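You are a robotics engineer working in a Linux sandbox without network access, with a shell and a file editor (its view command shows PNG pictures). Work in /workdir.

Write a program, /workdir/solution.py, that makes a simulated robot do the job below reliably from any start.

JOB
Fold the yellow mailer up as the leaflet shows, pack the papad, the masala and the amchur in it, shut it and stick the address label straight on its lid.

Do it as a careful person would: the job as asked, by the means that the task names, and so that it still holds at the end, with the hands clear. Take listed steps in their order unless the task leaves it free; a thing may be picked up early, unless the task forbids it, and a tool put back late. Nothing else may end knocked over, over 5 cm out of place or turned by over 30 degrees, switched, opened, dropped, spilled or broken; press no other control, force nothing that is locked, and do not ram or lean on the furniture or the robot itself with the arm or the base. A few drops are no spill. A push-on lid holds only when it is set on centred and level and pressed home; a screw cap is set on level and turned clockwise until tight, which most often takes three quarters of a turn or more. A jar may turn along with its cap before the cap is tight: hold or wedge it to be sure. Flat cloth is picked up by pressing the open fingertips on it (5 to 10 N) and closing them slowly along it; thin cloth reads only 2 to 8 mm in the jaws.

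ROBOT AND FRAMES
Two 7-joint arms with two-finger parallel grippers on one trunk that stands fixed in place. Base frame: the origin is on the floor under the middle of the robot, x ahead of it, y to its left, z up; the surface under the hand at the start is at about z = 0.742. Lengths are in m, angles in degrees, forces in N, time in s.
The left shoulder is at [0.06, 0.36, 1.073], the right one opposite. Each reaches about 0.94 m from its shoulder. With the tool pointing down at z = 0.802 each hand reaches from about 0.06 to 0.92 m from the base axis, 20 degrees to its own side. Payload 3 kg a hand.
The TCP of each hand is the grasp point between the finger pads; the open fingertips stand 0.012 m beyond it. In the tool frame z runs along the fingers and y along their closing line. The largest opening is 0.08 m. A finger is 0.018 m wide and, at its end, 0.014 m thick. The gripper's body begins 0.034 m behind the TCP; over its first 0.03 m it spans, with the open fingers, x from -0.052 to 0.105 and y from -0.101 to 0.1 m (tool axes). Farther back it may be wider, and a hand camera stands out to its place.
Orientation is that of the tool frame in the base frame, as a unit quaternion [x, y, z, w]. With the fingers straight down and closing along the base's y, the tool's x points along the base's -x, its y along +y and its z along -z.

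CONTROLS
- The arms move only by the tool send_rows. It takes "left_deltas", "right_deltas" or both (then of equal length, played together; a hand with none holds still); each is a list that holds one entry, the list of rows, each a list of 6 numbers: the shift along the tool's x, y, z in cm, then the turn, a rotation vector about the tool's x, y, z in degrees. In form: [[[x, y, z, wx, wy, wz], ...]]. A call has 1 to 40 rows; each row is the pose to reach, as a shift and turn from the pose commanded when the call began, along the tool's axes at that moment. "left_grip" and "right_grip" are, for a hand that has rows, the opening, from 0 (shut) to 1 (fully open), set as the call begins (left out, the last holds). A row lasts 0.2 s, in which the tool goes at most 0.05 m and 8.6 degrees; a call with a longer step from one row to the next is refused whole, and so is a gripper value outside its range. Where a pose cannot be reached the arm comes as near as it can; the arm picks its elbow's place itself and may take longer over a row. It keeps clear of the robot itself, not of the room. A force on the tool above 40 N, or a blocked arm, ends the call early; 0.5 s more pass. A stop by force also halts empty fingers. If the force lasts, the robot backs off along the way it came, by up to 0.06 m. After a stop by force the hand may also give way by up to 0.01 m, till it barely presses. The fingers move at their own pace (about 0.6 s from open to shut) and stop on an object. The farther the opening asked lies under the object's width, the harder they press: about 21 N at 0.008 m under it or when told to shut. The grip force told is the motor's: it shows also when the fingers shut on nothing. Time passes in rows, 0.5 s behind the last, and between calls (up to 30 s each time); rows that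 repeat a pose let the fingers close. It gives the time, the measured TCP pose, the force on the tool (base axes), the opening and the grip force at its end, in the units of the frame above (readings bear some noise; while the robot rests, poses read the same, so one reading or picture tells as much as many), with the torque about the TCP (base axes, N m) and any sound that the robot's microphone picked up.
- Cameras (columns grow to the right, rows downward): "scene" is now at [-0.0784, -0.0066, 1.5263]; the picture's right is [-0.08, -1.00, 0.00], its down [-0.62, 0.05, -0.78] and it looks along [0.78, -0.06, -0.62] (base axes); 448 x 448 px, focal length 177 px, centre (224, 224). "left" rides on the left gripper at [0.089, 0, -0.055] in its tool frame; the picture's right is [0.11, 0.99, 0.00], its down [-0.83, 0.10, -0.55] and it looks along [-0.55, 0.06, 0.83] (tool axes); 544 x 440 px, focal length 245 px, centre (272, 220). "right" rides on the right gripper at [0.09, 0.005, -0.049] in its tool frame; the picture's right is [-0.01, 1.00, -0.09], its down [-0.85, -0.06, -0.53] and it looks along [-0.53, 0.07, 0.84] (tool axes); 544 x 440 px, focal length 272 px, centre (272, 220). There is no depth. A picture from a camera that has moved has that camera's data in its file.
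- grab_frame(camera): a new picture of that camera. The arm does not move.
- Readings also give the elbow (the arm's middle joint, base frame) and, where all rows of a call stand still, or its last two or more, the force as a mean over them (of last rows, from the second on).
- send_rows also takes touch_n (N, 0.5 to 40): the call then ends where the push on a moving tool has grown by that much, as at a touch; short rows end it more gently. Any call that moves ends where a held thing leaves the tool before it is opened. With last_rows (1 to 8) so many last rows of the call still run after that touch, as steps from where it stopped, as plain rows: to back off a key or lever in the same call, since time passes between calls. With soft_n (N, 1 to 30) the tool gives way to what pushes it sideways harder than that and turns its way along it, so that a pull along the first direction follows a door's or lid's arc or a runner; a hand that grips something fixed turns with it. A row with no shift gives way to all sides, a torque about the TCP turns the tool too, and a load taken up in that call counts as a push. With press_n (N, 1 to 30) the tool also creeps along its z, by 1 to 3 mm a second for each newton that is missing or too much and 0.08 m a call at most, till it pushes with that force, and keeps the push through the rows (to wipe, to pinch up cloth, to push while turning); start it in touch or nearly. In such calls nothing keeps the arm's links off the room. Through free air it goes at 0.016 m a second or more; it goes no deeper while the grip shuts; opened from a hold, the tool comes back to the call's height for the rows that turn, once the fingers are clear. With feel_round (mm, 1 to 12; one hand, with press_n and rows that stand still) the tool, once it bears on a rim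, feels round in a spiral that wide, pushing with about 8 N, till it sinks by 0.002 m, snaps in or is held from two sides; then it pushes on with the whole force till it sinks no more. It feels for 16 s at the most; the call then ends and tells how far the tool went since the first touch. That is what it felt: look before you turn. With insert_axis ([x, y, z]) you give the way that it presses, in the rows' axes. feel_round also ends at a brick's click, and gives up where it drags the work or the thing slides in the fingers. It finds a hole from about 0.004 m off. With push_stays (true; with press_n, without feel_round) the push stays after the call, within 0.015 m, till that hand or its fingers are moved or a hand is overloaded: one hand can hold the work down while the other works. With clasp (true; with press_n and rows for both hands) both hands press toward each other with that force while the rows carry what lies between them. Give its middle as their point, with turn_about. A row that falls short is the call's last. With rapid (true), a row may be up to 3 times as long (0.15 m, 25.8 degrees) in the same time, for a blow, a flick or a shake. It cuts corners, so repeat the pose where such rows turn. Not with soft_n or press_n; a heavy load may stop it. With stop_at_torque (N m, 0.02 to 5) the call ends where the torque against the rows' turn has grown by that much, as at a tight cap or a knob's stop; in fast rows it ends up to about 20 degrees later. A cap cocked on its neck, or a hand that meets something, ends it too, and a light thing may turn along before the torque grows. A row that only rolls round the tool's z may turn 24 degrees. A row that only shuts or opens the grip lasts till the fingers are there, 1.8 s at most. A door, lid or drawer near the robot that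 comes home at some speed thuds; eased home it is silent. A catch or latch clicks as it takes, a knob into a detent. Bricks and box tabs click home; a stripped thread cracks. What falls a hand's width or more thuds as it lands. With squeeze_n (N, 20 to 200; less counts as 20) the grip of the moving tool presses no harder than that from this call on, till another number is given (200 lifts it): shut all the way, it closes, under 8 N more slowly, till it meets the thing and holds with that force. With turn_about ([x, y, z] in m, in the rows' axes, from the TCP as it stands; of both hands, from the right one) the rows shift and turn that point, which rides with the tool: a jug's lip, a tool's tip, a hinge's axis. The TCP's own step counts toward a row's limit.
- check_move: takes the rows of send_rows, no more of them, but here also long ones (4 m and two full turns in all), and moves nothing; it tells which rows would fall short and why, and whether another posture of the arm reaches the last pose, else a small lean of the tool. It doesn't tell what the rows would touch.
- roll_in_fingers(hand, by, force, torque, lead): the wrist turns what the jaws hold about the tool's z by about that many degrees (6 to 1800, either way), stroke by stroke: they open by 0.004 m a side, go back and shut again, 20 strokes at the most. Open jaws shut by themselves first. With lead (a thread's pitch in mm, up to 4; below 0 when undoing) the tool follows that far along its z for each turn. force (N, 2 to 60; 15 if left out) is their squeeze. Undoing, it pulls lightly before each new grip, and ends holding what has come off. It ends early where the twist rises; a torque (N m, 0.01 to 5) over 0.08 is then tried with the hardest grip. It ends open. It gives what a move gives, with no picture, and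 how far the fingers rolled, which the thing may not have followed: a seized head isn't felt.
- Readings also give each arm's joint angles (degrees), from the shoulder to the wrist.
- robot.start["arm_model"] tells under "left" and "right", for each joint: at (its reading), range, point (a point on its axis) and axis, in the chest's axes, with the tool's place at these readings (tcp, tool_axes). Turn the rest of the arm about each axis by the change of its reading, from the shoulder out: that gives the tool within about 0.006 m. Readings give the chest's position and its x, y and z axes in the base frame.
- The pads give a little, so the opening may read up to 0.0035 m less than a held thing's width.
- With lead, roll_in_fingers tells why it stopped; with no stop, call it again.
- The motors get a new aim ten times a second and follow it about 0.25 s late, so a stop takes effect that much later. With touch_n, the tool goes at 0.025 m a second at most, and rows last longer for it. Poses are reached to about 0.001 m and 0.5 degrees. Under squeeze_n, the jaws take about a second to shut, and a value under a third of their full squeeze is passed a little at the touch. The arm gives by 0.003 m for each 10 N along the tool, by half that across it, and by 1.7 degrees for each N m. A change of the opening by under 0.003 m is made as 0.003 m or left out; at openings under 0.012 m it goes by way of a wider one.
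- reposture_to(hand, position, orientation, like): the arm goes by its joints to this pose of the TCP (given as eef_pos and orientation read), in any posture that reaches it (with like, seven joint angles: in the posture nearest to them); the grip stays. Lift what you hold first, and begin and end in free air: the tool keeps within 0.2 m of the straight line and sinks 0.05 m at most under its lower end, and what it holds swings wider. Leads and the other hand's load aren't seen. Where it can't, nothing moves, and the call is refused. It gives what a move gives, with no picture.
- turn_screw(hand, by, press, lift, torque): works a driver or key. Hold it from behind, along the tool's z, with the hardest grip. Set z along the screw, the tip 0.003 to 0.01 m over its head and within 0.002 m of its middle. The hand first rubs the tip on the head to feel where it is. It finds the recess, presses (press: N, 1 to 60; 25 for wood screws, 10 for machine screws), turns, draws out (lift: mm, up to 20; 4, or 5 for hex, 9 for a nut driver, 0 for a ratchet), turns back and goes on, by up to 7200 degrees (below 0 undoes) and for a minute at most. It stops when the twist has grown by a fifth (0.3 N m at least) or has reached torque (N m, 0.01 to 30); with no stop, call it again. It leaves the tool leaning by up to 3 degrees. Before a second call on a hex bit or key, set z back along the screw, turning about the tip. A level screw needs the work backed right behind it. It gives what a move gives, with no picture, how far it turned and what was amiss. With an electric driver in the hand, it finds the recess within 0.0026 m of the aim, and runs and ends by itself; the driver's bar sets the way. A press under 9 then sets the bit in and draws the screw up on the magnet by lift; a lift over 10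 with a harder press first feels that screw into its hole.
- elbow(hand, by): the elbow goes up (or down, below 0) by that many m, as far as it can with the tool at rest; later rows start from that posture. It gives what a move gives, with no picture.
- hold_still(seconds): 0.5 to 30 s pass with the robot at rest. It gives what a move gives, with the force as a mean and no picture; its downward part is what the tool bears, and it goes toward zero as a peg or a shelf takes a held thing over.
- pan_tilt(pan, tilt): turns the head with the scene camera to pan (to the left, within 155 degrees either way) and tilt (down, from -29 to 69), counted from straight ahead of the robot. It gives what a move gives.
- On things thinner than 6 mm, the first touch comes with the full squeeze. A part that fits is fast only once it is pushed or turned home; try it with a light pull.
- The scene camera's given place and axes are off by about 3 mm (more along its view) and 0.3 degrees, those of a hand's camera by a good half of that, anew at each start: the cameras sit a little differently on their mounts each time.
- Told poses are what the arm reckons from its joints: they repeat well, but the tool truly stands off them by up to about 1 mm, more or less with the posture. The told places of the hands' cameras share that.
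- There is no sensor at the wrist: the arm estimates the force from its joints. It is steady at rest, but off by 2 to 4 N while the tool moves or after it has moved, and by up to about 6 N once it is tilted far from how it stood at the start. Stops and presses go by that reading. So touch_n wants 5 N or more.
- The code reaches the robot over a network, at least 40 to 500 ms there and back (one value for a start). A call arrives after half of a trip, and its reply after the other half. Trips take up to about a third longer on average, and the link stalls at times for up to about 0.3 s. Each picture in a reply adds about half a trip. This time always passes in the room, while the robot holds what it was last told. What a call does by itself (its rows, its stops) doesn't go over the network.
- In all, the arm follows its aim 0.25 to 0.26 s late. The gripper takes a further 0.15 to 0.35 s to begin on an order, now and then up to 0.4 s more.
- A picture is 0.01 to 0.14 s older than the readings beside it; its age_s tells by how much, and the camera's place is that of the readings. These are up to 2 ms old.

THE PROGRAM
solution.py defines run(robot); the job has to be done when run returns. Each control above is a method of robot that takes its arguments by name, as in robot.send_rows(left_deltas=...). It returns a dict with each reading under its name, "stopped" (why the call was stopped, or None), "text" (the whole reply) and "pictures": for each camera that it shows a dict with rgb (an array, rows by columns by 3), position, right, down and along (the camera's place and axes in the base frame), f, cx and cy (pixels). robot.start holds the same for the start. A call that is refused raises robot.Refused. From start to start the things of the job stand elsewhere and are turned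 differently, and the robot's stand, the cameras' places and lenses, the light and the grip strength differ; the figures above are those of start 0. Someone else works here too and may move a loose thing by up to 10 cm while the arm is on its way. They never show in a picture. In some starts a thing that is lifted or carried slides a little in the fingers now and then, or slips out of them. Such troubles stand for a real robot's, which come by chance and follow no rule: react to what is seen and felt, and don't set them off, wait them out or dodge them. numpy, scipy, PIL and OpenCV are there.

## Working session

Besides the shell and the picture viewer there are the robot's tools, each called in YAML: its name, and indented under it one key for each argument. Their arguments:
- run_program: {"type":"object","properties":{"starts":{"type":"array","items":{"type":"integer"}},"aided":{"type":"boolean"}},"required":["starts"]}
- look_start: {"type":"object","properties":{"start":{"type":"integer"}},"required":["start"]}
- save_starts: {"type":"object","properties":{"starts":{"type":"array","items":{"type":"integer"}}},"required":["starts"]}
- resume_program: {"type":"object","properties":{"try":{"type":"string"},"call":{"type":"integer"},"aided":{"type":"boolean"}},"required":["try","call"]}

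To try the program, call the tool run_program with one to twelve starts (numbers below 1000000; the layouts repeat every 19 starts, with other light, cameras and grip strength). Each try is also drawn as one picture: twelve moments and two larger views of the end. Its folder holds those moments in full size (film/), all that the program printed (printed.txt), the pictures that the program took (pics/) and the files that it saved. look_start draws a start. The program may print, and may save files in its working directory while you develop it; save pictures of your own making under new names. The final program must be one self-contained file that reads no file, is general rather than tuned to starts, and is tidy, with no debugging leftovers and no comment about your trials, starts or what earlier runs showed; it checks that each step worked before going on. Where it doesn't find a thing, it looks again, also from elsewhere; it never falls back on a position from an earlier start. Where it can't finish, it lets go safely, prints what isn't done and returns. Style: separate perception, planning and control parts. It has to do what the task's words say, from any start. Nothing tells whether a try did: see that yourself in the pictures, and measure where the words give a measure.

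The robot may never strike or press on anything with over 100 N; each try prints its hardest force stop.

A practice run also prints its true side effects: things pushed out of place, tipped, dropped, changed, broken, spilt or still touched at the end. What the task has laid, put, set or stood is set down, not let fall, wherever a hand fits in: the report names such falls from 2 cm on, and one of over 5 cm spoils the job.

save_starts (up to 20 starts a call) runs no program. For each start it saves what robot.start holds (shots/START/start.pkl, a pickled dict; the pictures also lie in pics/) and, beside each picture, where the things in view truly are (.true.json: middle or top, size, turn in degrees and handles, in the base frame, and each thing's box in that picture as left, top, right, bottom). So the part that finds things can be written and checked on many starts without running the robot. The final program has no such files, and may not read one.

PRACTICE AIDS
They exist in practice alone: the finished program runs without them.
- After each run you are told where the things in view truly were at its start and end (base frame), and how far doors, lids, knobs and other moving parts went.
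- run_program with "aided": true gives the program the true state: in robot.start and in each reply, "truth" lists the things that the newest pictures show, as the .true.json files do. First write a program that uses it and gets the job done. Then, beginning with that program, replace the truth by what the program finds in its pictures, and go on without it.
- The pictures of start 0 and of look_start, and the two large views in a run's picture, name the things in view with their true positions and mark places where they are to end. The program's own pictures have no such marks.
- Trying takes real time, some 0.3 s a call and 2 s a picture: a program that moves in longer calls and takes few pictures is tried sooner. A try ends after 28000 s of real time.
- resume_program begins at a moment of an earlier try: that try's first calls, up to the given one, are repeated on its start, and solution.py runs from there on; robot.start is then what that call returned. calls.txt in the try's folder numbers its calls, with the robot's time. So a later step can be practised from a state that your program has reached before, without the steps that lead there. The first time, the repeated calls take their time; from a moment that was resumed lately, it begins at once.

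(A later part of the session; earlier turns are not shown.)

```bash
cd /workdir; cat src/d_2layout.py src/d_3pack.py
```

```text
PIVOT = np.array([0, 0.03, 0])          # the point of the blank about which it is dragged round
NEAREST, FARTHEST = 0.35, 0.765         # comfortable level distances of a wrist from its shoulder
GRIP_HEIGHT = 0.0105                    # from the bottom of a held carton up to the fingertips
GRIP_BACK, GRIP_LEAN = 0.008, 6         # a carton is held off its middle and aslant, so that the hand clears the lid


def shortfall(value, wanted):
    return np.maximum(wanted - value, 0)


def strain(hand, wrists):
    """How far wrist places lie outside the comfortable range of an arm."""
    distance = np.linalg.norm(wrists[..., :2] - shoulder(hand), axis=-1)
    return shortfall(distance, NEAREST) + shortfall(FARTHEST, distance)


def wrist_of(pose):
    return pose[:3] - 0.207 * tool_axes(pose)[:, 2]


def ball_gap(block, balls):
    above = balls[..., 2] - block.z - block.height
    return (np.where(above > 0, np.hypot(np.maximum(block.gap(balls), 0), above), block.gap(balls)) - balls[..., 3]).min(-1)


def room_gap(room, balls):
    """The room that sets of balls leave to the feeder and to the leaflet, which leans back."""
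    sheared = balls.copy()
    sheared[..., :2] -= 0.5 * (balls[..., 2:3] - room.table.z) * rz(room.leaflet.yaw)[:2, 1]
    return np.minimum(ball_gap(room.feeder, balls), ball_gap(room.leaflet, sheared))


def set_out(places, points):
    """Points (or balls) given about the origin, at each of many places [x, y, yaw]."""
    c, s = np.cos(np.radians(places[..., 2:])), np.sin(np.radians(places[..., 2:]))
    out = np.broadcast_to(points, places.shape[:-1] + points.shape).copy()
    out[..., 0] = places[..., :1] + c * points[:, 0] - s * points[:, 1]
    out[..., 1] = places[..., 1:2] + s * points[:, 0] + c * points[:, 1]
    return out


def blank_balls(box, filled):
    """The flat blank about the origin, as points on its outline and, if filled, all over it."""
    outlines = [outline for outline, _ in replace(box, x=0, y=0, yaw=0, angles={}).slabs().values()]
    points = np.vstack([np.linspace(outline, np.roll(outline, 1, 0), 4, endpoint=False).reshape(-1, 3) for outline in outlines])
    points = points[np.argsort(-np.linalg.norm((points - PIVOT)[:, :2], axis=1))]
    points = points[np.unique(np.round(points / 0.025), axis=0, return_index=True)[1]]
    if filled:
        return lift(np.vstack([points] + [outline.mean(0) for outline in outlines]), 0)
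    return lift(points[np.linalg.norm((points - PIVOT)[:, :2], axis=1) > 0.135], 0)


def work_balls(box):
    """What the blank and the working hands take up about the origin."""
    balls = np.vstack([hand_balls(pose, opening) for _, pose, opening in working_poses(box.but(x=0, y=0, yaw=0))])
    return np.vstack([balls, blank_balls(box, True)])


def plan_stations(box, room, cartons):
    """Places [x, y, yaw] of the mailer at which all the work can be done, the best first."""
    box = box.but(x=0, y=0, yaw=0, front=82, back=82)
    spots = room.table.to_base(lift(plane_grid((-0.3, -0.23), (0.2, -0.05), 0.01), 0)).reshape(-1, 3)[:, :2]
    places = np.vstack([lift(spots, yaw) for yaw in range(-90, -54, 5)])
    cost = ((places[:, 2] + 75) / 15) ** 2 + ((places[:, 0] - 0.56) / 0.1) ** 2 + (places[:, 1] / 0.15) ** 2
    for hand in HANDS:
        wrists = np.array([wrist_of(pose) for worker, pose, _ in working_poses(box) if worker == hand])
        cost += (strain(hand, set_out(places, wrists)).max(1) / 0.015) ** 2
    pressed = [tip_of(panel_hold(box, 'right')) + (0, v, 0) for v in (-0.04, 0.04)] + [(-box.length / 2 - 0.07, 0, 0)]
    cost += (shortfall(-room.table.gap(set_out(places, np.vstack([box.corners(), pressed]))).max(1), 0.035) / 0.01) ** 2
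    places, cost = places[np.argsort(cost)[:2000]], np.sort(cost)[:2000]
    balls = set_out(places, work_balls(box))
    cost += (shortfall(room_gap(room, balls), 0.03) / 0.008) ** 2
    cost += sum(1.0 * (ball_gap(carton, balls) < 0.02) for carton in cartons.values())
    return places[np.argsort(cost)], np.sort(cost)


def plan_drag(box, station, room, cartons):
    """The places [x, y, yaw] through which the flat blank goes to its station: shift, turn, shift."""
    start, goal = box.to_base(PIVOT)[:2], set_out(station, PIVOT[None])[0, :2]
    spots = np.vstack([np.linspace(start, goal, 5), plane_grid(np.minimum(start, goal) - 0.1,
                                                               np.maximum(start, goal) + 0.1, 0.025).reshape(-1, 2)])
    change = wrap(station[2] - box.yaw)
    turns = [change] + [change - math.copysign(360, change)] * int(abs(change) > 130)
    corners = np.array([[(*start, 0), (*spot, first * angle), (*spot, second * angle), (*goal, angle)]
                        for spot in spots for angle in turns
                        for first, second in ((0, 0), (0.5, 0.5), (1, 1), (0, 1), (0, 0.6), (0.3, 0.7))]) + (0, 0, box.yaw)
    ways = np.concatenate([np.linspace(corners[:, k], corners[:, k + 1], 9, axis=1)[:, 1:] for k in range(3)], 1)
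    balls = set_out(ways, blank_balls(box, False) - np.r_[PIVOT, 0])
    cost = np.linalg.norm(np.diff(corners, axis=1) * (1, 1, 0.003), axis=-1).sum(1) / 0.1
    cost += ((shortfall(room_gap(room, balls), 0.025) / 0.005) ** 2).mean(1)
    cost += ((shortfall(-room.table.gap(ways), 0.11) / 0.01) ** 2).mean(1)
    cost += sum(1.5 * (ball_gap(carton, balls).min(1) < 0.012) for carton in cartons.values())
    way = ways[cost.argmin()]
    return np.c_[set_out(way, -PIVOT[None])[:, 0, :2], way[:, 2]]


def drag_poses(box, way, height):
    """Both hands' poses, pressing on the blank either side of its pivot, as it goes along a way."""
    across = np.array([*cs(-90 - (box.yaw + way[-1, 2]) / 2), 0])
    twist = math.degrees(math.atan2(across[1], across[0]))
    twist -= 360 * round((box.yaw + 90 + twist) / 360)
    return {hand: [at(box.but(x=x, y=y, yaw=yaw), PIVOT + s * 0.1 * across + UP * height, twist + s * 90, s * 10 * across[:2])
                   for x, y, yaw in way] for hand, s in SIGN.items()}


def grip_pose(carton, hand):
    """The jaws across a carton's width, the wrist near the middle of its roll."""
    easy = bearing(hand, carton.origin) + 20 * SIGN[hand]
    yaw = easy + wrap(carton.yaw - easy, 180)
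    along = np.array([*cs(yaw), 0])
    return tip_pose(carton.origin - GRIP_BACK * along + UP * GRIP_HEIGHT, yaw, -GRIP_LEAN * along[:2])


def grip_cost(carton, hand, room, others):
    pose = grip_pose(carton, hand)
    balls = hand_balls(pose, carton.width + 0.024)
    gap = min([room_gap(room, balls)] + [ball_gap(other, balls) for other in others])
    return (strain(hand, wrist_of(pose)) / 0.02) ** 2 + (shortfall(gap, 0.005) / 0.005) ** 2


def packing_hand(box, carton):
    return 'right' if box.to_local(carton.origin)[0] > 0 else 'left'


def standing_lid(box):
    """The room that the lid and its wings take up while the box stands open."""
    return Block(*box.to_base((0, box.width / 2 + 0.01, 0)), box.yaw, box.length + 2 * box.height - 0.03, 0.04, 0.23)


def plan_parking(carton, box, room, others, taken):
    """Where to put a carton, clear of the balls `taken`, till it is packed: (cost, hand, place)."""
    spots = room.table.to_base(lift(plane_grid((-0.48, -0.28), (0.48, 0.28), 0.015), 0)).reshape(-1, 3)
    spots = spots[room.table.gap(spots) < -0.04]
    spots = spots[(cdist(spots + UP * 0.01, taken[:, :3]) - taken[:, 3]).min(1) > 0.035]
    places = np.vstack([lift(spots[:, :2], room.table.yaw + twist) for twist in (-45, 0, 45, 90)])
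    outline = np.vstack([SQUARE, SQUARE * (0, 1)]) * (carton.length, carton.width)
    points = set_out(places, lift(outline, carton.z + 0.01))
    free = (cdist(points.reshape(-1, 3), taken[:, :3]) - taken[:, 3]).min(1).reshape(points.shape[:2])
    free = np.min([free, 0.01 - room.table.gap(points)] + [other.gap(points) - 0.01 for other in others], (0, 2))
    costs = (shortfall(free, 0.03) / 0.008) ** 2 + np.linalg.norm(places[:, :2] - carton.origin[:2], axis=1) / 0.3
    best = math.inf, None, None
    for hand in HANDS:
        reach = (strain(hand, wrist_of(grip_pose(carton, hand))) / 0.02) ** 2
        bounds = costs + reach + (shortfall(0.03, strain(hand, places)) / 0.02) ** 2
        for index in np.argsort(bounds)[:150]:
            if bounds[index] >= best[0]:
                break
            place = carton.but(**dict(zip(('x', 'y', 'yaw'), places[index])))
            cost = (costs[index] + reach + grip_cost(place, hand, room, others)
                    + grip_cost(place, packing_hand(box, place), room, [standing_lid(box)]))
            if cost < best[0]:
                best = cost, hand, place
    return best


def plan_layout(box, room, cartons):
    """The station, and the cartons to be put out of the way first: (station, [(name, hand, place)])."""
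    stations, costs = plan_stations(box, room, cartons)
    plans = []
    while len(stations) and len(plans) < 4 and not any(plan[0] < costs[0] + 3 for plan in plans):
        station, cost, moves, lying = stations[0], costs[0], [], dict(cartons)
        placed = box.but(x=station[0], y=station[1], yaw=station[2])
        swept = set_out(plan_drag(box, station, room, cartons), blank_balls(box, True) - (0, 0, 0, 0.008)).reshape(-1, 4)
        swept = swept[np.unique(np.round(swept / 0.012), axis=0, return_index=True)[1]]
        taken = np.vstack([swept, set_out(station, work_balls(box.but(front=82, back=82)))])
        taken = taken[taken[:, 2] - taken[:, 3] < box.z + 0.05]
        for name, carton in cartons.items():
            if ball_gap(carton, taken) < 0.02 or grip_cost(carton, packing_hand(placed, carton), room,
                                                          [standing_lid(placed)]) > 4:
                others = [lying[key] for key in lying if key != name]
                extra, hand, lying[name] = plan_parking(carton, placed, room, others, taken)
                cost += extra
                if hand is None:
                    break
                moves.append((name, hand, lying[name]))
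        plans.append((cost, station, moves))
        distinct = np.linalg.norm((stations - station) * (1, 1, 0.004), axis=1) > 0.05
        stations, costs = stations[distinct], costs[distinct]
    return min(plans, key=lambda plan: plan[0])


def carton_watch_pose(point, hand, twist=0, height=0.13):
    """A pose from which the hand's camera sees a place on the table from close by."""
    out = point[:2] - shoulder(hand)
    spot = shoulder(hand) + out * min(1, 0.74 / np.linalg.norm(out))
    yaw = bearing(hand, point) / 2 + twist
    return np.array([*spot, point[2] + height, yaw, *(8 * np.array(cs(yaw)))])


def way_round(box, room, hand, pose):
    """From above a pose near the table to the side of the open box, clear of its lid, and as low as can be."""
    s, (u, v, _) = SIGN[hand], box.to_local(pose[:3])
    wide = standing_lid(box).length / 2 + 0.12
    spots = [(u, v)] + [(s * max(abs(u), wide), v), (s * wide, -0.03)] * int(v > -0.03) + [(s * 0.22, -0.056)]
    spots = box.to_base(lift(spots, 0.045))
    if room.feeder.gap(np.linspace(spots[:-1], spots[1:], 9)).min() < 0.08:
        spots[:, 2] += room.feeder.height - 0.015
    last = at(box, (0, 0, 0), 0, (0, -GRIP_LEAN))
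    return [tip_pose(spot, held[3], held[4:]) for spot, held in zip(spots, [pose] * (len(spots) // 2) + [last] * 2)]


def packing_pose(box, back, u, z, v=0., tilt=0., aside=0.):
    """A held carton, whose middle lies `back` beyond the fingertips, with its bottom at u, z in the box."""
    return at(box, (u, v + 0.0017 - back, z + GRIP_HEIGHT), 0, (-tilt, -GRIP_LEAN), (0, aside, 0))


def plan_packing(box, widths, index):
    """The places (u, z, v, tilt, aside) through which a carton goes in.

    The fingers leave no room to set a carton against a wall. So the first goes in right of the middle, the second
    pushes it to the right wall and goes in left of the middle, and the third, tilted, pushes the second to the
    left wall and goes between them.
    """
    width, top = widths[index], CARD + CARTON_HEIGHT
    gap = min((box.length - 0.025 - sum(widths)) / 4, 0.007)
    edge, reach = box.length / 2 - 0.0125 - gap, box.length / 2 - 0.038
    low = max(CARD + 0.0015, box.height - 0.04 - GRIP_HEIGHT)
    over = max(low, top + 0.002 - GRIP_HEIGHT)
    if index == 0:
        return [(reach - width / 2, low)]
    if index == 1:
        u = width / 2 - reach
        return [(u, over), (edge - widths[0] - width / 2, over), (u, over), (u, low)]
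    tilt = np.clip(math.degrees((0.0695 - box.height) / 0.075), 0, 9.5)
    u = max(edge - widths[0] - gap - width, widths[1] - reach + 0.004)
    pushes = [(side, top - 0.0045, 0, tilt, width / 2) for side in (u, widths[1] - edge, widths[1] - edge + gap)]
    return pushes + [((widths[1] - widths[0]) / 2, over + 0.0005)]


LABEL_LEAN = 55                         # the fingers come at the label from aslant, one above it and one below
LABEL_GRIP = 0.0255                     # from the label's middle to the fingertips
LABEL_U = 0.12                          # where the leaflet shows the label, as a share of the mailer's length


def slanted(block, point, roll, drop=0.):
    """The fingers pointing along a block's v axis and down, the hand's camera to one side (roll is 1 or -1)."""
    return at(block, point, 90 * roll, (0, -LABEL_LEAN), (0, drop * roll, 0))


def label_pick_way(label, roll):
    return [slanted(label, (0, -LABEL_GRIP - back, 0.003 + z), roll)
            for back, z in ((0.05, 0.12), (0.035, 0), (0, 0), (0, 0.15))]


def label_pose(box, roll, v, z, drop=0.):
    return slanted(box, (LABEL_U * box.length, v, box.height + 0.002 + z), roll, drop)


def label_lay_way(box, roll):
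    """Brings the label's drooping far end to its place on the lid, then lowers the held end about it."""
    free = LABEL_GRIP + LABEL_SIZE[1] / 2 - 0.0005
    arc = [(0.0345 - math.sqrt(free ** 2 - z ** 2) + 0.074 * (0.04 - z), z)
           for z in (0.04, 0.035, 0.03, 0.025, 0.02, 0.016, 0.013)]
    return [label_pose(box, roll, v, z) for v, z in [(-0.02, 0.16), (-0.015, 0.05)] + arc]


def dab_pose(box, v, z, lean=0):
    """The left hand's fingertips over the label."""
    return at(box, (LABEL_U * box.length, v, box.height + 0.002 + z), -160, (-0.22 * lean, lean))


def plan_posture(arm, way, obstacles):
    """The joint angles at the first pose from which an arm follows a way best: (cost, joints)."""
    best, tried = (math.inf, None), []
    for turned, swung, rolled, wound in itertools.product((-40, 0, 40), (-50, 0, 50), (-120, -40, 40, 120), (-130, 30)):
        joints = first = arm.reach(way[0], np.array([turned, 30., swung, 125, rolled, 55, wound]))
        if first is None or any(np.abs(first - other).max() < 15 for other in tried):
            continue
        tried.append(first)
        cost = 0
        for pose in way:
            joints = arm.reach(pose, joints)
            if joints is None:
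                break
            margin = np.minimum(joints - arm.range[:, 0], arm.range[:, 1] - joints).min()
            gap = min(ball_gap(block, arm.balls(joints)) for block in obstacles)
            cost = max(cost, (shortfall(margin, 30) / 12) ** 2 + (shortfall(gap, 0.05) / 0.02) ** 2 + (joints[2] / 90) ** 2)
        else:
            best = min(best, (cost, first), key=lambda option: option[0])
    return best


def plan_label(arm, label, box, room):
    """Which way round the hand takes the label, and the arm's postures for taking and laying it."""
    plans = []
    for roll in (-1, 1):
        laying = label_lay_way(box, roll)
        ways = label_pick_way(label, roll), [laying[0], laying[-1], nudged(box, laying[-1], v=-0.04)]
        costs, postures = zip(*(plan_posture(arm, way, (room.table, room.feeder, box)) for way in ways))
        plans.append((sum(costs), roll, *postures))
    return min(plans, key=lambda plan: plan[0])
```

```bash
cd /workdir; cat src/e_arms.py; cat dev/spy.py dev/x_job.py
```

```text
# ======================================================================================
# Control
# ======================================================================================

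class Failed(Exception):
    """A step did not work."""


class Slipped(Failed):
    """What a hand carried has left it."""


def eased(distance, angle, step, swing):
    """Shares of a straight move, one for each row, that start and end gently."""
    distance = max(distance, 1e-6)
    longest = min(step, swing * distance / max(angle, 1e-6))
    if distance <= min(0.012, longest) * (1 + 1e-6):
        return [1.]
    for count in range(2, 9999):
        row = np.arange(count)
        sizes = np.minimum(0.006 + 0.011 * np.minimum(row + 0.6, count - 1 - row), longest)
        if sizes.sum() >= distance * (1 - 1e-6):
            break
    return np.cumsum(sizes) / sizes.sum()


class Arms:
    """Moves the hands through poses of the base frame, and reads the robot's senses."""

    def __init__(self, robot):
        self.robot = robot
        self.reply = robot.hold_still(seconds=0.5)
        self.aim = {hand: self.pose(hand) for hand in HANDS}
        self.mounts = {camera: np.zeros(6) for camera in CAMERAS}
        self.models = {hand: ArmModel(robot.start['arm_model'][hand], self.reply['chest position']) for hand in HANDS}
        self.carrier = None         # the hand that carries something
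        self.heard = False          # whether the last move made a sound

    def pose(self, hand):
        position = np.array(self.reply[hand + '_eef_pos'])
        axes = Rotation.from_quat(self.reply[hand + '_orientation']).as_matrix()
        return pose_of(position, axes, bearing(hand, position) - SIGN[hand] * self.joints(hand)[6])

    def joints(self, hand):
        return np.array(self.reply[hand + '_joint angles'])

    def force(self, hand):
        return np.array(self.reply[hand + '_force'])

    def opening(self, hand):
        return self.reply[hand + '_gripper_width']

    def look(self, camera):
        picture = self.robot.grab_frame(camera=camera)['pictures'][camera]
        balls = [hand_balls(self.pose(hand), self.opening(hand)) for hand in HANDS]
        balls += [self.models[hand].balls(self.joints(hand)) for hand in HANDS]
        return View(camera, picture, self.mounts[camera], np.vstack(balls))

    def wait(self, seconds):
        self.reply = self.robot.hold_still(seconds=seconds)

    def rows(self, hand, poses):
        start, axes = self.aim[hand][:3], tool_axes(self.aim[hand])
        return [np.r_[(pose[:3] - start) @ axes * 100,
                      Rotation.from_matrix(axes.T @ tool_axes(pose)).as_rotvec(degrees=True)].tolist() for pose in poses]

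    def path(self, ways, step, swing):
        """The poses of the hands in `ways`, row by row."""
        path = [np.array([self.aim[hand] for hand in ways])]
        ways = [np.atleast_2d(way) for way in ways.values()]
        for index in range(max(map(len, ways))):
            start = path[-1]
            change = np.array([way[min(index, len(way) - 1)] for way in ways]) - start
            angle = (np.abs(change[:, 3]) + np.linalg.norm(change[:, 4:], axis=1)).max()
            shares = eased(np.linalg.norm(change[:, :3], axis=1).max(), angle, step, swing)
            path += [start + share * change for share in shares]
        return path[1:]

    def move(self, ways, opening=None, step=0.04, swing=8., hold=0, **options):
        """Takes each hand in `ways` through its poses. Returns whether a touch that was asked for ended the move."""
        path = self.path(ways, step, swing)
        path, restarts, self.heard = np.array(path + path[-1:] * hold), 0, False
        while len(path):
            turned = np.abs(path[:40] - [self.aim[hand] for hand in ways])[..., 3:].sum(-1).max(-1)
            count = np.cumprod(turned < 150).sum()
            order = dict(options)
            for index, hand in enumerate(ways):
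                order[hand + '_deltas'] = [self.rows(hand, path[:count, index])]
                if opening is not None:
                    order[hand + '_grip'] = float(np.clip(opening / JAWS, 0, 1))
            self.reply = self.robot.send_rows(**order)
            self.aim.update(zip(ways, path[count - 1]))
            stopped, self.heard = self.reply['stopped'], self.heard or 'heard' in self.reply
            short = [int(re.search(r'\d+', text).group()) for key, text in self.reply.items() if 'out of reach' in key]
            if stopped or short:
                self.aim.update({hand: self.pose(hand) for hand in (HANDS if stopped else ways)})
            if short and not stopped:
                restarts += 1
                path = path[min(short) + restarts // 2:]
                if restarts > 8:
                    raise Failed('an arm does not reach')
                path = np.array(self.path(dict(zip(ways, path.swapaxes(0, 1))), step, swing))
            elif not stopped:
                path = path[count:]
            elif 'held thing' in stopped and self.carrier:
                self.carrier = None
                raise Slipped(stopped)
            elif 'held thing' in stopped and restarts < 3:
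                restarts += 1
                apart = np.abs(path[:count] - [self.aim[hand] for hand in ways])[..., :3].sum((1, 2))
                path = path[apart.argmin():]
            elif 'touch_n' in options:
                return True
            else:
                raise Failed(stopped)
        return False

    def go(self, hand, way, opening=None, **options):
        return self.move({hand: way}, opening, **options)

    def reposture(self, hand, pose, joints):
        self.reply = self.robot.reposture_to(
            hand=hand, position=pose[:3].tolist(), orientation=Rotation.from_matrix(tool_axes(pose)).as_quat().tolist(),
            like=np.asarray(joints, float).tolist())
        self.aim[hand] = pose.copy()

    def settle(self, hand, out):
        """Undoes the drift of an arm's posture, and stands its elbow so far outward. Needs free air."""
        pose = self.aim[hand]
        usual = np.array([20 - 400 * out, 25, 400 * out, 125, 0, 50, SIGN[hand] * (bearing(hand, pose) - pose[3])])
        wanted = self.models[hand].reach(pose, usual, -SIGN[hand] * out)
        if wanted is not None and np.abs(wanted - self.joints(hand)).max() > 15:
            with contextlib.suppress(self.robot.Refused):
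                self.reposture(hand, pose, wanted)

# ---- development only
import json, pickle, sys
def log(*a):
    with open('log.txt', 'a') as f: print(*a, file=f)
class Spy:
    def __init__(s, robot):
        s.r = robot; s.start = robot.start; s.Refused = robot.Refused; s.n = 0; s.T = {}; s.see(s.start)
    def see(s, r):
        s.fresh = set()
        for t in r.get('truth', []):
            k = t['name'].replace('yellow mailer ', ''); s.T[k] = {**t, 'n': s.n}; s.fresh.add(k)
    def __getattr__(s, name):
        def call(**k):
            s.n += 1; r = getattr(s.r, name)(**k); s.see(r)
            f = sys._getframe(1); where = []
            while f and f.f_code.co_name != 'run':
                if f.f_code.co_name not in ('move', 'go', 'look', '<listcomp>', 'nudge', 'jaws', 'attempt'): where.append(f'{f.f_code.co_name}+{f.f_lineno-f.f_code.co_firstlineno}')
                f = f.f_back
            with open('raw.jsonl', 'a') as f: f.write(json.dumps({'n': s.n, 'call': name, 'where': where, **{a: v for a, v in r.items() if a not in ('pictures', 'text')}}) + '\n')
            if r.get('stopped'): log(f'[{s.n}] STOP', where[:2], r['stopped'][8:75])
            for a, v in r.items():
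                if 'out of reach' in a or a in ('heard',): log(f'[{s.n}] ##', where[:2], a[:24], str(v)[:150])
            return r
        return call
    def block(s, name):
        t = s.T[name]; return Block(*t['centre'][:2], t['foot_top_z'][0], t['yaw'], *t['size'])
ANGLE={'front wall':'front','back wall':'back','lid':'lid','tuck flap':'flap'}
for h_ in HANDS: ANGLE.update({f'{h_} {a}':f'{h_}_{b}' for a,b in (('outer wall','outer'),('wall top','rim'),('inner wall','inner'),('front ear','front_ear'),('back ear','back_ear'),('lid wing','wing'))})
def short(k): return ''.join(w[0] for w in k.split('_')) if '_' in k else k[:2]
class Dev(Job):
    def track(s,**e):
        prior=s.box; n=s.robot.n
        try: super().track(**e)
        finally:
            with open('tracks.pkl','ab') as f: pickle.dump((n,s.robot.n,vars(prior),e,vars(s.box),{k:v.copy() for k,v in s.arms.mounts.items()}),f)
        T=s.robot.T; b=s.box
        if 'yellow mailer' in T:
            m=T['yellow mailer']; t=b.but(x=m['centre'][0],y=m['centre'][1],yaw=m['yaw'],**{ANGLE[k]:T[k]['now'] for k in ANGLE if k in T and T[k]['n']>n})
            d=(b.to_local(t.origin)*1000)[:2]
            log(f'[{s.robot.n}]',sys._getframe(1).f_code.co_name,f'{d[0]:.1f},{d[1]:.1f},{wrap(t.yaw-b.yaw):.1f}',*(['tilt',m['tilt']] if m['tilt'] else []),*[f'{short(k)}={t.get(k):.0f}/{b.get(k):.0f}' for k in t.angles if k in e or abs(t.get(k)-b.get(k))>4])
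            if TRUTH: s.box=t
        else:
            d=(prior.to_local(b.origin)*1000)[:2]
            log(f'[{s.robot.n}]',sys._getframe(1).f_code.co_name,f'moved {d[0]:.1f},{d[1]:.1f},{wrap(b.yaw-prior.yaw):.1f}',*[f'{short(k)}={b.get(k):.0f}' for k in b.angles if k in e or abs(prior.get(k)-b.get(k))>4])
        return s.box
    def feel_edge(s,*a):
        r=super().feel_edge(*a); log(f'  edge {r*1000:.1f}'); return r
    def feel_table(s,*a):
        r=super().feel_table(*a); log(f'  table {r*1000:.1f}'); return r
    def save(s,i):
        if s.box: pickle.dump(dict(box=vars(s.box),room=[vars(b) for b in vars(s.room).values()],label=vars(s.label),cartons={k:vars(c) for k,c in s.cartons.items()},mounts=s.arms.mounts,station=getattr(s,'station',None)),open(f'state{i}.pkl','wb'))
    def restore(s,f):
        d=pickle.load(open(f,'rb')); s.box=Mailer(**d['box']); s.room=Room(*[Block(**b) for b in d['room']]); s.label=Block(**d['label']); s.cartons={k:Block(**c) for k,c in d['cartons'].items()}; s.station=d['station']
        for k in d['mounts']: s.arms.mounts[k][:]=d['mounts'][k]
def run(robot):
    import traceback
    robot=Spy(robot); job=Dev(robot)
    if FIRST: job.restore(f'/workdir/runs/{FROM}/state{FIRST}.pkl')
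    try:
        if 'custom' in globals(): return custom(job)
        for i,(step,*a) in list(enumerate(job.steps()))[FIRST:LAST]:
            job.save(i); log(f'== {i} @{robot.n} t={job.arms.reply["time"]:.0f}',step.__name__,*a); job.attempt(step,*a)
        job.save(i+1); log(f'== {i+1} @{robot.n} t={job.arms.reply["time"]:.0f} END')
    except Failed as e: log('FAILED',e)
    except Exception: log(traceback.format_exc())
```

```bash
cd /workdir; cat src/f_job.py
```

```text
STIFFNESS = 3000                        # of an arm along its tool, N/m
ELBOW_OUT = 0.14                        # an elbow that stands outward keeps the wrist off the other arm
USUAL_BLANK = Mailer(0, 0, 0.742, 0, 0.178, 0.107, 0.058)
BLANK_SPREADS = dict(x=0.03, y=0.03, yaw=8, length=0.015, width=0.006, height=0.005)


class Job:
    """The steps of the job. Each begins by looking where things are, and ends by checking what it did."""

    def __init__(self, robot):
        self.robot, self.arms = robot, Arms(robot)
        self.go = self.arms.go
        self.box = self.room = self.label = None
        self.cartons = {}

    # ---- Small moves

    def nudge(self, hand, u=0., v=0., z=0., **options):
        self.go(hand, nudged(self.box, self.arms.aim[hand], u, v, z), **options)

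    def jaws(self, hand, opening, **options):
        self.go(hand, self.arms.aim[hand], opening, hold=1, **options)

    def press(self, hand, pose, opening=JAWS, force=18, over=0.08):
        self.go(hand, [raised(pose, over), raised(pose, 0.004)], opening)
        self.go(hand, raised(pose, -force / STIFFNESS), step=0.0015)

    def bear(self, hand, force):
        """Goes down till the hand presses with about this force."""
        for _ in range(7):
            missing = force - self.arms.force(hand)[2]
            if missing < 0.2 * force:
                return
            self.nudge(hand, z=-max(0.0025, missing / STIFFNESS), step=0.002)
        raise Failed('found nothing to hold down')

    def hold_wall(self, hand, u, back=10):
        pose = wall_hold(self.box, hand, u, back)
        self.go(hand, [raised(pose, 0.03), raised(pose, 0.005)], JAWS)
        self.bear(hand, 6)
        self.nudge(hand, v=0.0025, step=0.002)
        self.bear(hand, 20)

    def leave_wall(self, hand):
        self.go(hand, [raised(self.arms.aim[hand], 0.03), standby_pose(self.box, hand)])

    def feel_edge(self, hand, pose_at):
        """Moves a finger along pose_at(distance) till a panel's edge holds it back. Returns that distance."""
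        way, done = unit(pose_at(0.01)[:3] - pose_at(0)[:3]), -0.007
        for distance in (0.0025, 0.005, 0.0075):
            self.go(hand, [pose_at(part) for part in np.arange(distance, done + 1e-4, -0.0025)[::-1]])
            done, reached = distance, (self.arms.pose(hand) - pose_at(0))[:3] @ way
            if distance - reached > 0.0015:
                return reached - 0.0003
        raise Failed('felt no edge')

    def feel_table(self, hand, pose, opening):
        """Sets the fingertips on the table. Returns how much higher than reckoned it is."""
        self.go(hand, [raised(pose, z) for z in (0.04, 0.004, 0.001, -0.002)], opening)
        return self.arms.pose(hand)[2] - pose[2] + 0.0002

    # ---- Looking

    def survey(self):
        """Finds and measures the blank, corrects the cameras by it, and finds everything else on the table."""
        arms = self.arms
        box, fit = find_blank(arms.look('scene'), USUAL_BLANK, BLANK_SPREADS)
        middle = box.to_base((0, 0.05, 0)) if fit > 0.5 else np.array([0.6, 0, box.z])
        above = {hand: np.array([min(middle[0] - 0.03, 0.6), middle[1] - s * 0.25, box.z + 0.36, 0, 15, 0])
                 for hand, s in SIGN.items()}
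        arms.move(above, JAWS)
        self.robot.pan_tilt(pan=math.degrees(math.atan2(middle[1], middle[0])), tilt=50)
        wide = [arms.look(camera) for camera in CAMERAS]
        box, fit = max((find_blank(view, USUAL_BLANK, BLANK_SPREADS) for view in wide), key=lambda found: found[1])
        box, found = fit_edges(box, dict(BLANK_SPREADS, z=0.01), wide, blank_edge)
        if quality(found) < 0.6:
            raise Failed('the flat mailer is not to be seen')
        views, feeler = list(wide), min(HANDS, key=lambda hand: abs(np.linalg.norm(box.origin[:2] - shoulder(hand)) - 0.55))
        self.go('right', shifted(above['right'], (0, -0.1, 0)))
        for hand, s in SIGN.items():
            for pose in measuring_poses(box, hand):
                self.go(hand, pose)
                views.append(arms.look(hand))
            if hand == feeler:
                touch = tip_pose(box.origin + CARD * UP, bearing(hand, box.origin))
                self.go(hand, [raised(touch, 0.04), raised(touch, 0.008)], 0)
                if not self.go(hand, raised(touch, -0.015), step=0.0012, touch_n=7):
                    raise Failed('felt no table')
                box = box.but(z=tip_of(arms.pose(hand))[2] - CARD + 0.0003)
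                self.go(hand, raised(touch, 0.2))
            self.go(hand, shifted(above[hand], (0, -0.1 * s, -0.1)), JAWS)
        self.box, found = fit_edges(box, BLANK_SPREADS, views, blank_edge, mounts=CAMERAS)
        if quality(found) < 0.7:
            for mount in arms.mounts.values():
                mount[:] = 0
            raise Failed('the pictures of the mailer do not agree')
        table = find_table(wide[:2], self.box)
        self.label, fit = find_label(wide[:2], table)
        self.room = Room(table, find_leaflet(wide, table), feeder_under(self.label))
        self.cartons = find_cartons(wide[:2], table, (self.room.leaflet, self.room.feeder))
        if fit < 0.5 or len(self.cartons) < len(CARTONS):
            raise Failed('the label or a carton is not to be seen')

    def track(self, **expected):
        """Looks where the mailer is now; `expected` are hinge angles that should have changed."""
        self.views = [self.arms.look(camera) for camera in CAMERAS]
        self.box = self.box.but(**expected)
        return self.box

    def watch(self, **expected):
        """Takes both hands high above the mailer's sides, and looks at it from there."""
        self.arms.move({hand: watch_pose(self.box.but(yaw=self.station[2]), hand) for hand in HANDS}, JAWS)
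        return self.track(**expected)

    def ready(self, left=ELBOW_OUT, right=ELBOW_OUT):
        """Sets the elbows, and brings both hands down from where they watch."""
        self.arms.settle('left', left)
        self.arms.settle('right', right)
        self.arms.move({hand: standby_pose(self.box, hand) for hand in HANDS}, JAWS)
        return self.track()

    def check(self, **least):
        for name, angle in least.items():
            if self.box.get(name) < angle:
                raise Failed(f"the {name.replace('_', ' ')} stands at {self.box.get(name):.0f} degrees only")

    def find_carton(self, name, hand):
        """Looks for a carton from above where it last was, then from higher up and all over the table."""
        last, room = self.cartons[name], self.room
        for twist, height, middle in ((0, 0.14, last.origin), (-30, 0.25, last.origin), (0, 0.36, None)):
            self.go(hand, carton_watch_pose(last.origin, hand, twist, height), JAWS)
            found = find_cartons([self.arms.look(hand)], room.table, (room.leaflet, room.feeder), middle)
            if name in found:
                self.cartons[name] = found[name]
                return found[name]
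        raise Failed(f'the {name} is not to be seen')

    # ---- Making room

    def take(self, name, hand):
        """Grips a carton across its width, and returns the hand's pose."""
        carton = self.find_carton(name, hand)
        self.go(hand, raised(grip_pose(carton, hand), 0.09))
        views = [self.arms.look(hand)]
        self.go(hand, raised(grip_pose(carton, hand), 0.03))
        carton, fit = fit_carton(views + [self.arms.look(hand)], carton)
        if fit < 0.5:
            raise Failed(f'the {name} is no longer there')
        pose = grip_pose(carton, hand)
        self.go(hand, raised(pose, 0.018), carton.width + 0.022, hold=1)
        if self.go(hand, pose, touch_n=12):
            raise Failed(f'met something beside the {name}')
        self.jaws(hand, 0, squeeze_n=20)
        if abs(self.arms.opening(hand) - carton.width) > 0.007:
            raise Failed(f'missed the {name}')
        self.arms.carrier = hand
        self.cartons[name] = carton.but(width=self.arms.opening(hand) + 0.001)
        return pose

    def let_go(self, hand, opening):
        self.arms.carrier = None
        self.jaws(hand, opening, squeeze_n=200)

    def park(self, name, hand, place):
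        self.arms.move({side: aside_pose(self.box, side) for side in HANDS if side != hand})
        start, goal = self.take(name, hand), grip_pose(place, hand)
        self.go(hand, [raised(start, 0.035), raised(goal, 0.035), raised(goal, 0.008), raised(goal, 0.001)])
        self.let_go(hand, place.width + 0.02)
        self.cartons[name] = self.cartons[name].but(x=place.x, y=place.y, yaw=place.yaw)
        self.nudge(hand, z=0.13)

    def make_room(self):
        """Chooses where the mailer is to be folded, and puts aside the cartons that lie in the way."""
        _, self.station, moves = plan_layout(self.box, self.room, self.cartons)
        for move in moves:
            self.attempt(self.park, *move)

    def drag(self):
        """Slides the blank to its station with both hands."""
        for _ in range(6):
            box, station = self.watch(), self.station
            if np.linalg.norm(box.origin[:2] - station[:2]) < 0.01 and abs(wrap(box.yaw - station[2])) < 3.5:
                return
            way = np.vstack([(box.x, box.y, box.yaw), plan_drag(box, station, self.room, self.cartons)])
            way = way[np.abs(way[:, 2] - box.yaw) < 70]
            for hand in HANDS:
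                self.arms.settle(hand, 0.08)
            self.arms.move({hand: poses[0] for hand, poses in drag_poses(box, way, 0.13).items()}, 0.008)
            self.arms.move({hand: poses[0] for hand, poses in drag_poses(box, way, 0.008).items()})
            self.arms.move({hand: poses[0] for hand, poses in drag_poses(box, way, 0.0015).items()}, step=0.0015)
            self.arms.move(drag_poses(box, way, 0.0015), step=0.012, swing=6)
            self.arms.move({hand: raised(self.arms.aim[hand], 0.09) for hand in HANDS})
            self.box = box.but(x=way[-1, 0], y=way[-1, 1], yaw=wrap(box.yaw + 0.85 * (way[-1, 2] - box.yaw)))
            self.robot.pan_tilt(pan=math.degrees(math.atan2(self.box.y, self.box.x)), tilt=50)
        raise Failed('the mailer does not slide into place')

    # ---- Folding

    def pry(self, hand, pose_at, radius, bite, top):
        """Lifts a flat panel by friction on its edge, so far that it stays a little off the table."""
        z = self.feel_table(hand, pose_at(0, radius + 0.007), JAWS)
        radius -= self.feel_edge(hand, lambda distance: pose_at(0, radius - distance, z))
        scale = 0.055 / radius
        self.go(hand, [pose_at(angle, radius - bite, z)
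                       for angle in (2 * scale, 6 * scale, *np.arange(12 * scale, top, 7 * scale), top)])
        self.go(hand, [pose_at(angle, radius - bite * angle / top, z) for angle in (top - 8, top - 16, top - 24)]
                + [pose_at(top - 24, radius + 0.02, z)])

    def fold_front(self):
        box = self.ready()
        self.go('right', at(box, (0.1, -0.2, 0.1), 90), JAWS)
        self.press('left', floor_hold(box, 'left', -0.035))
        self.nudge('left', v=-0.003)
        self.pry('right', *front_pry(box), bite=0.0038, top=35)
        self.nudge('left', z=0.015)
        box = self.track(front=12)
        self.check(front=4)
        self.press('left', floor_hold(box, 'left', 0.012 - box.length / 2), over=0.01)
        self.nudge('left', v=-0.003)
        self.go('right', nudged(box, front_pose(box, 5), v=-0.008), step=0.01)
        self.go('right', [front_pose(box, angle) for angle in range(5, 146, 5)])
        self.arms.wait(11)
        self.go('right', [front_pose(box, angle) for angle in range(140, 49, -10)])
        self.nudge('right', 0.15, -0.02, 0.08)
        self.nudge('left', v=0.01, z=0.08)
        self.watch(front=82)
        self.check(front=72)

    def fold_back(self):
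        box = self.ready()
        self.go('left', at(box, (-0.2, 0.15, 0.1), -71), JAWS)
        self.press('right', floor_hold(box, 'right', 0.05))
        self.pry('left', *back_pry(box), bite=0.003, top=38)
        self.go('left', [nudged(box, back_pose(box, 2), v=0.008)] + [back_pose(box, angle) for angle in range(2, 87, 4)])
        self.go('left', [back_pose(box, angle) for angle in range(82, 17, -8)])
        self.go('right', [raised(self.arms.aim['right'], 0.02), at(box, (0.19, -0.005, 0.03)), at(box, (0.19, 0, 0.08), 90)])
        box = self.track(back=42, lid=2)
        self.check(back=25)
        self.press('right', panel_hold(box, 'right', 90, 10), 0.068, 16)
        self.go('left', [back_pose(box, angle) for angle in range(22, 151, 4)])
        self.arms.wait(11)
        self.go('left', [back_pose(box, angle) for angle in range(146, 57, -8)])
        self.nudge('left', -0.1, 0.01)
        self.nudge('right', z=0.09)
        self.go('left', raised(standby_pose(box, 'left'), 0.04))
        self.watch(back=82, lid=4)
        self.check(back=72)

    def swing_ear(self, hand, wall):
        box, s = self.box, SIGN[hand]
        first = ear_pose(box, hand, wall, -12)
        self.go(hand, [nudged(box, first, u=s * 0.045, z=0.025), first], JAWS)
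        self.go(hand, [ear_pose(box, hand, wall, angle) for angle in (*np.linspace(-5, 61, 10), *range(70, 141, 10))])
        self.arms.wait(8)
        self.go(hand, [ear_pose(box, hand, wall, angle) for angle in range(126, 65, -12)])
        self.nudge(hand, u=s * 0.07, z=0.01)

    def fold_ear(self, hand, wall):
        box = self.ready(**{hand: 0. if wall == 'back' else ELBOW_OUT})
        if hand == 'left':
            self.press('right', panel_hold(box, 'right'), 0.064, 25, 0.07)
            self.swing_ear(hand, wall)
            self.nudge('right', z=0.1)
        elif wall == 'back':
            pose = crease_hold(box, 'left')
            way = [nudged(box, pose, v=-0.012, z=0.085), nudged(box, pose, v=-0.008, z=0.012)]
            self.go('left', way)
            self.press('left', pose, force=25, over=0.004)
            self.swing_ear(hand, wall)
            self.go('left', way[::-1] + [standby_pose(box, 'left')])
        else:
            self.hold_wall('left', 0.03)
            self.swing_ear(hand, wall)
            self.leave_wall('left')
        self.go(hand, standby_pose(box, hand))
        self.watch(**{f'{hand}_{wall}_ear': 81})
        self.check(**{f'{hand}_{wall}_ear': 70})

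    def roll_side(self, hand):
        """Raises a side wall and rolls it over the ears, till its tabs click into the floor."""
        s, holder = SIGN[hand], OTHER[hand]
        self.hold_wall(holder, self.ready().length / 2 - 0.028)
        box = self.track()
        hinge = box.length / 2
        z = self.feel_table(hand, side_pose(box, hand, hinge, bite=-0.007), SIDE_OPENING)
        hinge -= self.feel_edge(hand, lambda bite: raised(side_pose(box, hand, hinge, bite=bite), z))
        first, *strokes = side_strokes(box, hand, hinge)
        for stroke in [[raised(pose, z) for pose in first]] + strokes:
            self.go(hand, stroke)
        self.go(hand, at(box, (s * (hinge - 0.0115), SIDE_V, box.height - 0.032)), 0.028, step=0.002, hold=2)
        if box.get(holder + '_outer') < 45:
            self.nudge(holder, v=0.005, step=0.002)
        else:
            self.leave_wall(holder)
        self.lock(hand, hinge)
        self.leave_wall(holder)
        self.go(hand, standby_pose(box, hand), JAWS)
        self.watch(front=89, back=88, **{f'{hand}_{part}': 90 for part in ('outer', 'rim', 'inner', 'front_ear', 'back_ear')})

    def clicks(self, hand, pose, **options):
        """Presses toward a pose, as far as the force limit allows, and listens."""
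        with contextlib.suppress(Failed):
            self.go(hand, pose, **options)
        return self.arms.heard

    def lock(self, hand, hinge):
        """Pinches the double wall, then presses its rim down with the palm while the fingers loosely guide it."""
        box = self.box
        self.go(hand, lock_pose(box, hand, SIGN[hand] * (hinge - RIM / 2), 0.013), 0, step=0.002, hold=6)
        u = box.to_local(self.arms.pose(hand)[:3])[0]
        self.go(hand, lock_pose(box, hand, u, 0.013), max(0.0128, self.arms.opening(hand) + 0.003), hold=4)
        self.go(hand, lock_pose(box, hand, u, 0.006), step=0.002)
        for lean in (10, 12, 10, 12, 13, 12, 14, 11, 13, 15, 12, 14):
            if (self.clicks(hand, lock_pose(box, hand, u, 0.005, lean), step=0.003, swing=2)
                    or self.clicks(hand, lock_pose(box, hand, u, -0.0065, lean), step=0.0015, hold=3)):
                break
        else:
            raise Failed(f'the {hand} wall does not click home')
        self.go(hand, lock_pose(box, hand, u, 0.006), 0.036)
        self.go(hand, lock_pose(box, hand, u, 0.075))

    # ---- Packing and shutting

    def pack(self, name):
        hand, index = packing_hand(self.box, self.cartons[name]), list(CARTONS).index(name)
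        s, box = SIGN[hand], self.ready()
        self.go(OTHER[hand], nudged(box, standby_pose(box, OTHER[hand]), u=-s * 0.06))
        self.go(hand, [raised(pose, 0.08) for pose in way_round(box, self.room, hand, grip_pose(self.cartons[name], hand))[:0:-1]])
        way = way_round(box, self.room, hand, self.take(name, hand))
        self.go(hand, way + [packing_pose(box, GRIP_BACK, s * 0.18, box.height + 0.035, -0.05)])
        box = self.track()
        places = plan_packing(box, [self.cartons[key].width for key in CARTONS], index)
        u = places[0][0]
        self.go(hand, [packing_pose(box, GRIP_BACK, *place)
                       for place in ((u, box.height + 0.035, -0.02), (u, box.height + 0.012), places[0])])
        if places[1:]:
            self.go(hand, [packing_pose(box, GRIP_BACK, *place) for place in places[1:]], step=0.008)
        self.let_go(hand, self.cartons[name].width + 0.005)
        u = places[-1][0]
        self.go(hand, [packing_pose(box, GRIP_BACK, *place) for place in ((u, box.height + 0.02), (u, box.height + 0.05, -0.02))])
        self.jaws(hand, JAWS)
        self.track()
        self.go(hand, standby_pose(box, hand))
        self.watch()

    def fold_wing(self, hand):
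        s, holder = SIGN[hand], OTHER[hand]
        self.ready()
        self.hold_wall(holder, 0.035, 18)
        box = self.track()
        first = wing_pose(box, hand, 0, 0.012)
        self.go(hand, [nudged(box, first, u=s * 0.035), first], JAWS)
        self.go(hand, [wing_pose(box, hand, angle) for angle in (*range(0, 40, 8), *range(40, 131, 10), 138, 143, 147, 151, 155)])
        self.arms.wait(9)
        self.go(hand, [wing_pose(box, hand, angle) for angle in range(126, 65, -12)])
        self.nudge(hand, u=s * 0.05)
        self.leave_wall(holder)
        self.go(hand, standby_pose(box, hand))
        self.watch(**{hand + '_wing': 90})
        self.check(**{hand + '_wing': 80})

    def fold_flap(self):
        self.hold_wall('left', self.ready().length / 2 - 0.022, 14)
        box = self.track()
        first = flap_pose(box, 2, 0, 0.03)
        self.go('right', [nudged(box, first, u=0.14), first, flap_pose(box, 2, 0, 0.005)], 0)
        self.go('right', flap_pose(box, 2, 0, -0.003), step=0.002)
        self.go('right', flap_way(box, (2, 0, -0.003), (15, 4, -0.004), (12, 25, -0.004), (5, 50, -0.004),
                                  (12, 78, -0.002), (28, 133, 0)))
        self.arms.wait(9)
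        self.go('right', flap_way(box, (28, 133, 0), (20, 80, 0), (18, 60, 0.015)))
        self.nudge('right', z=0.03)
        self.leave_wall('left')
        self.watch(lid=9, flap=76)
        self.check(flap=60)

    def tuck(self):
        box = self.ready()
        self.go('right', [nudged(box, knee_pose(box, 9, 76, 0.056), u=u, z=z) for u, z in ((0.2, 0.03), (0, 0.03), (0, 0.003))],
                0.056)
        self.go('right', [knee_pose(box, 9 + more / 4, 76 + more, 0.056) for more in range(5, 45, 6)])
        self.go('right', knee_pose(box, 23, 120, 0.04), 0.04, step=0.002, hold=2)
        self.go('right', [knee_pose(box, lid, 120, 0.04) for lid in (*range(28, 61, 4), 63, 66)])
        self.go('right', tuck_way(box, 0.04), step=0.003, swing=3)
        self.nudge('right', v=-0.002, z=0.06)
        self.jaws('right', 0)
        shut = at(box, (0, 0.02 - box.width / 2, box.height + 0.002), 90)
        self.go('right', [raised(shut, 0.006), shut], step=0.004)
        self.arms.wait(4)
        self.nudge('right', z=0.08)
        self.watch(lid=90, flap=90)
        self.check(lid=86)

    # ---- Labelling

    def stick_label(self):
        box, arms = self.ready(), self.arms
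        views = []
        for twist in (-35, 35):
            self.go('right', carton_watch_pose(self.label.origin, 'right', twist, 0.12))
            views.append(arms.look('right'))
        label, found = fit_edges(self.label, dict(x=0.005, y=0.005, yaw=4), views, label_edge, spacing=0.003)
        if quality(found) < 0.6:
            raise Failed('the label is not on its feeder')
        cost, roll, taking, laying = plan_label(arms.models['right'], label, box, self.room)
        if math.isinf(cost):
            raise Failed('the label is out of reach')
        high, before, grip, lifted = label_pick_way(label, roll)
        self.nudge('right', z=0.06)
        arms.reposture('right', high, taking)
        self.go('right', [before, grip], 0.028)
        self.go('right', [raised(grip, z) for z in (0, 0.002, 0.006)], 0, hold=2)
        self.go('right', lifted, step=0.015)
        high, *way = label_lay_way(box, roll)
        arms.reposture('right', high, laying)
        self.go('left', [at(box, (-0.2, 0, 0.14), -110), nudged(box, dab_pose(box, 0.05, 0.05, 18), u=-0.1)], 0)
        self.go('right', way[0])
        self.track()
        self.go('right', way[1:])
        self.go('left', [dab_pose(box, 0.03, 0.03, 18), dab_pose(box, 0.022, 0.008, 18)])
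        self.go('left', dab_pose(box, 0.022, 0, 18), step=0.002)
        self.go('right', label_pose(box, roll, -0.0245, 0.013, 0.003), 0.006, hold=3)
        self.nudge('right', v=-0.016, step=0.0015)
        self.nudge('right', v=-0.02, step=0.003)
        self.nudge('right', 0.1, -0.02, 0.08)
        for v in np.linspace(0.028, -0.028, 5):
            self.go('left', [raised(arms.aim['left'], 0.012), dab_pose(box, v, 0.012), dab_pose(box, v, 0.003)], 0.012)
            self.go('left', dab_pose(box, v, -0.003), step=0.002)
        self.go('left', dab_pose(box, 0, 0.1))
        self.jaws('left', JAWS)
        self.track()

    # ---- The whole job

    def attempt(self, step, *arguments):
        step(*arguments)

    def steps(self):
        return [(self.survey,), (self.make_room,), (self.drag,), (self.fold_front,), (self.fold_back,),
                *((self.fold_ear, hand, wall) for hand in HANDS[::-1] for wall in ('back', 'front')),
                (self.roll_side, 'left'), (self.roll_side, 'right'), *((self.pack, name) for name in CARTONS),
                (self.fold_wing, 'right'), (self.fold_wing, 'left'), (self.fold_flap,), (self.tuck,), (self.stick_label,)]
```

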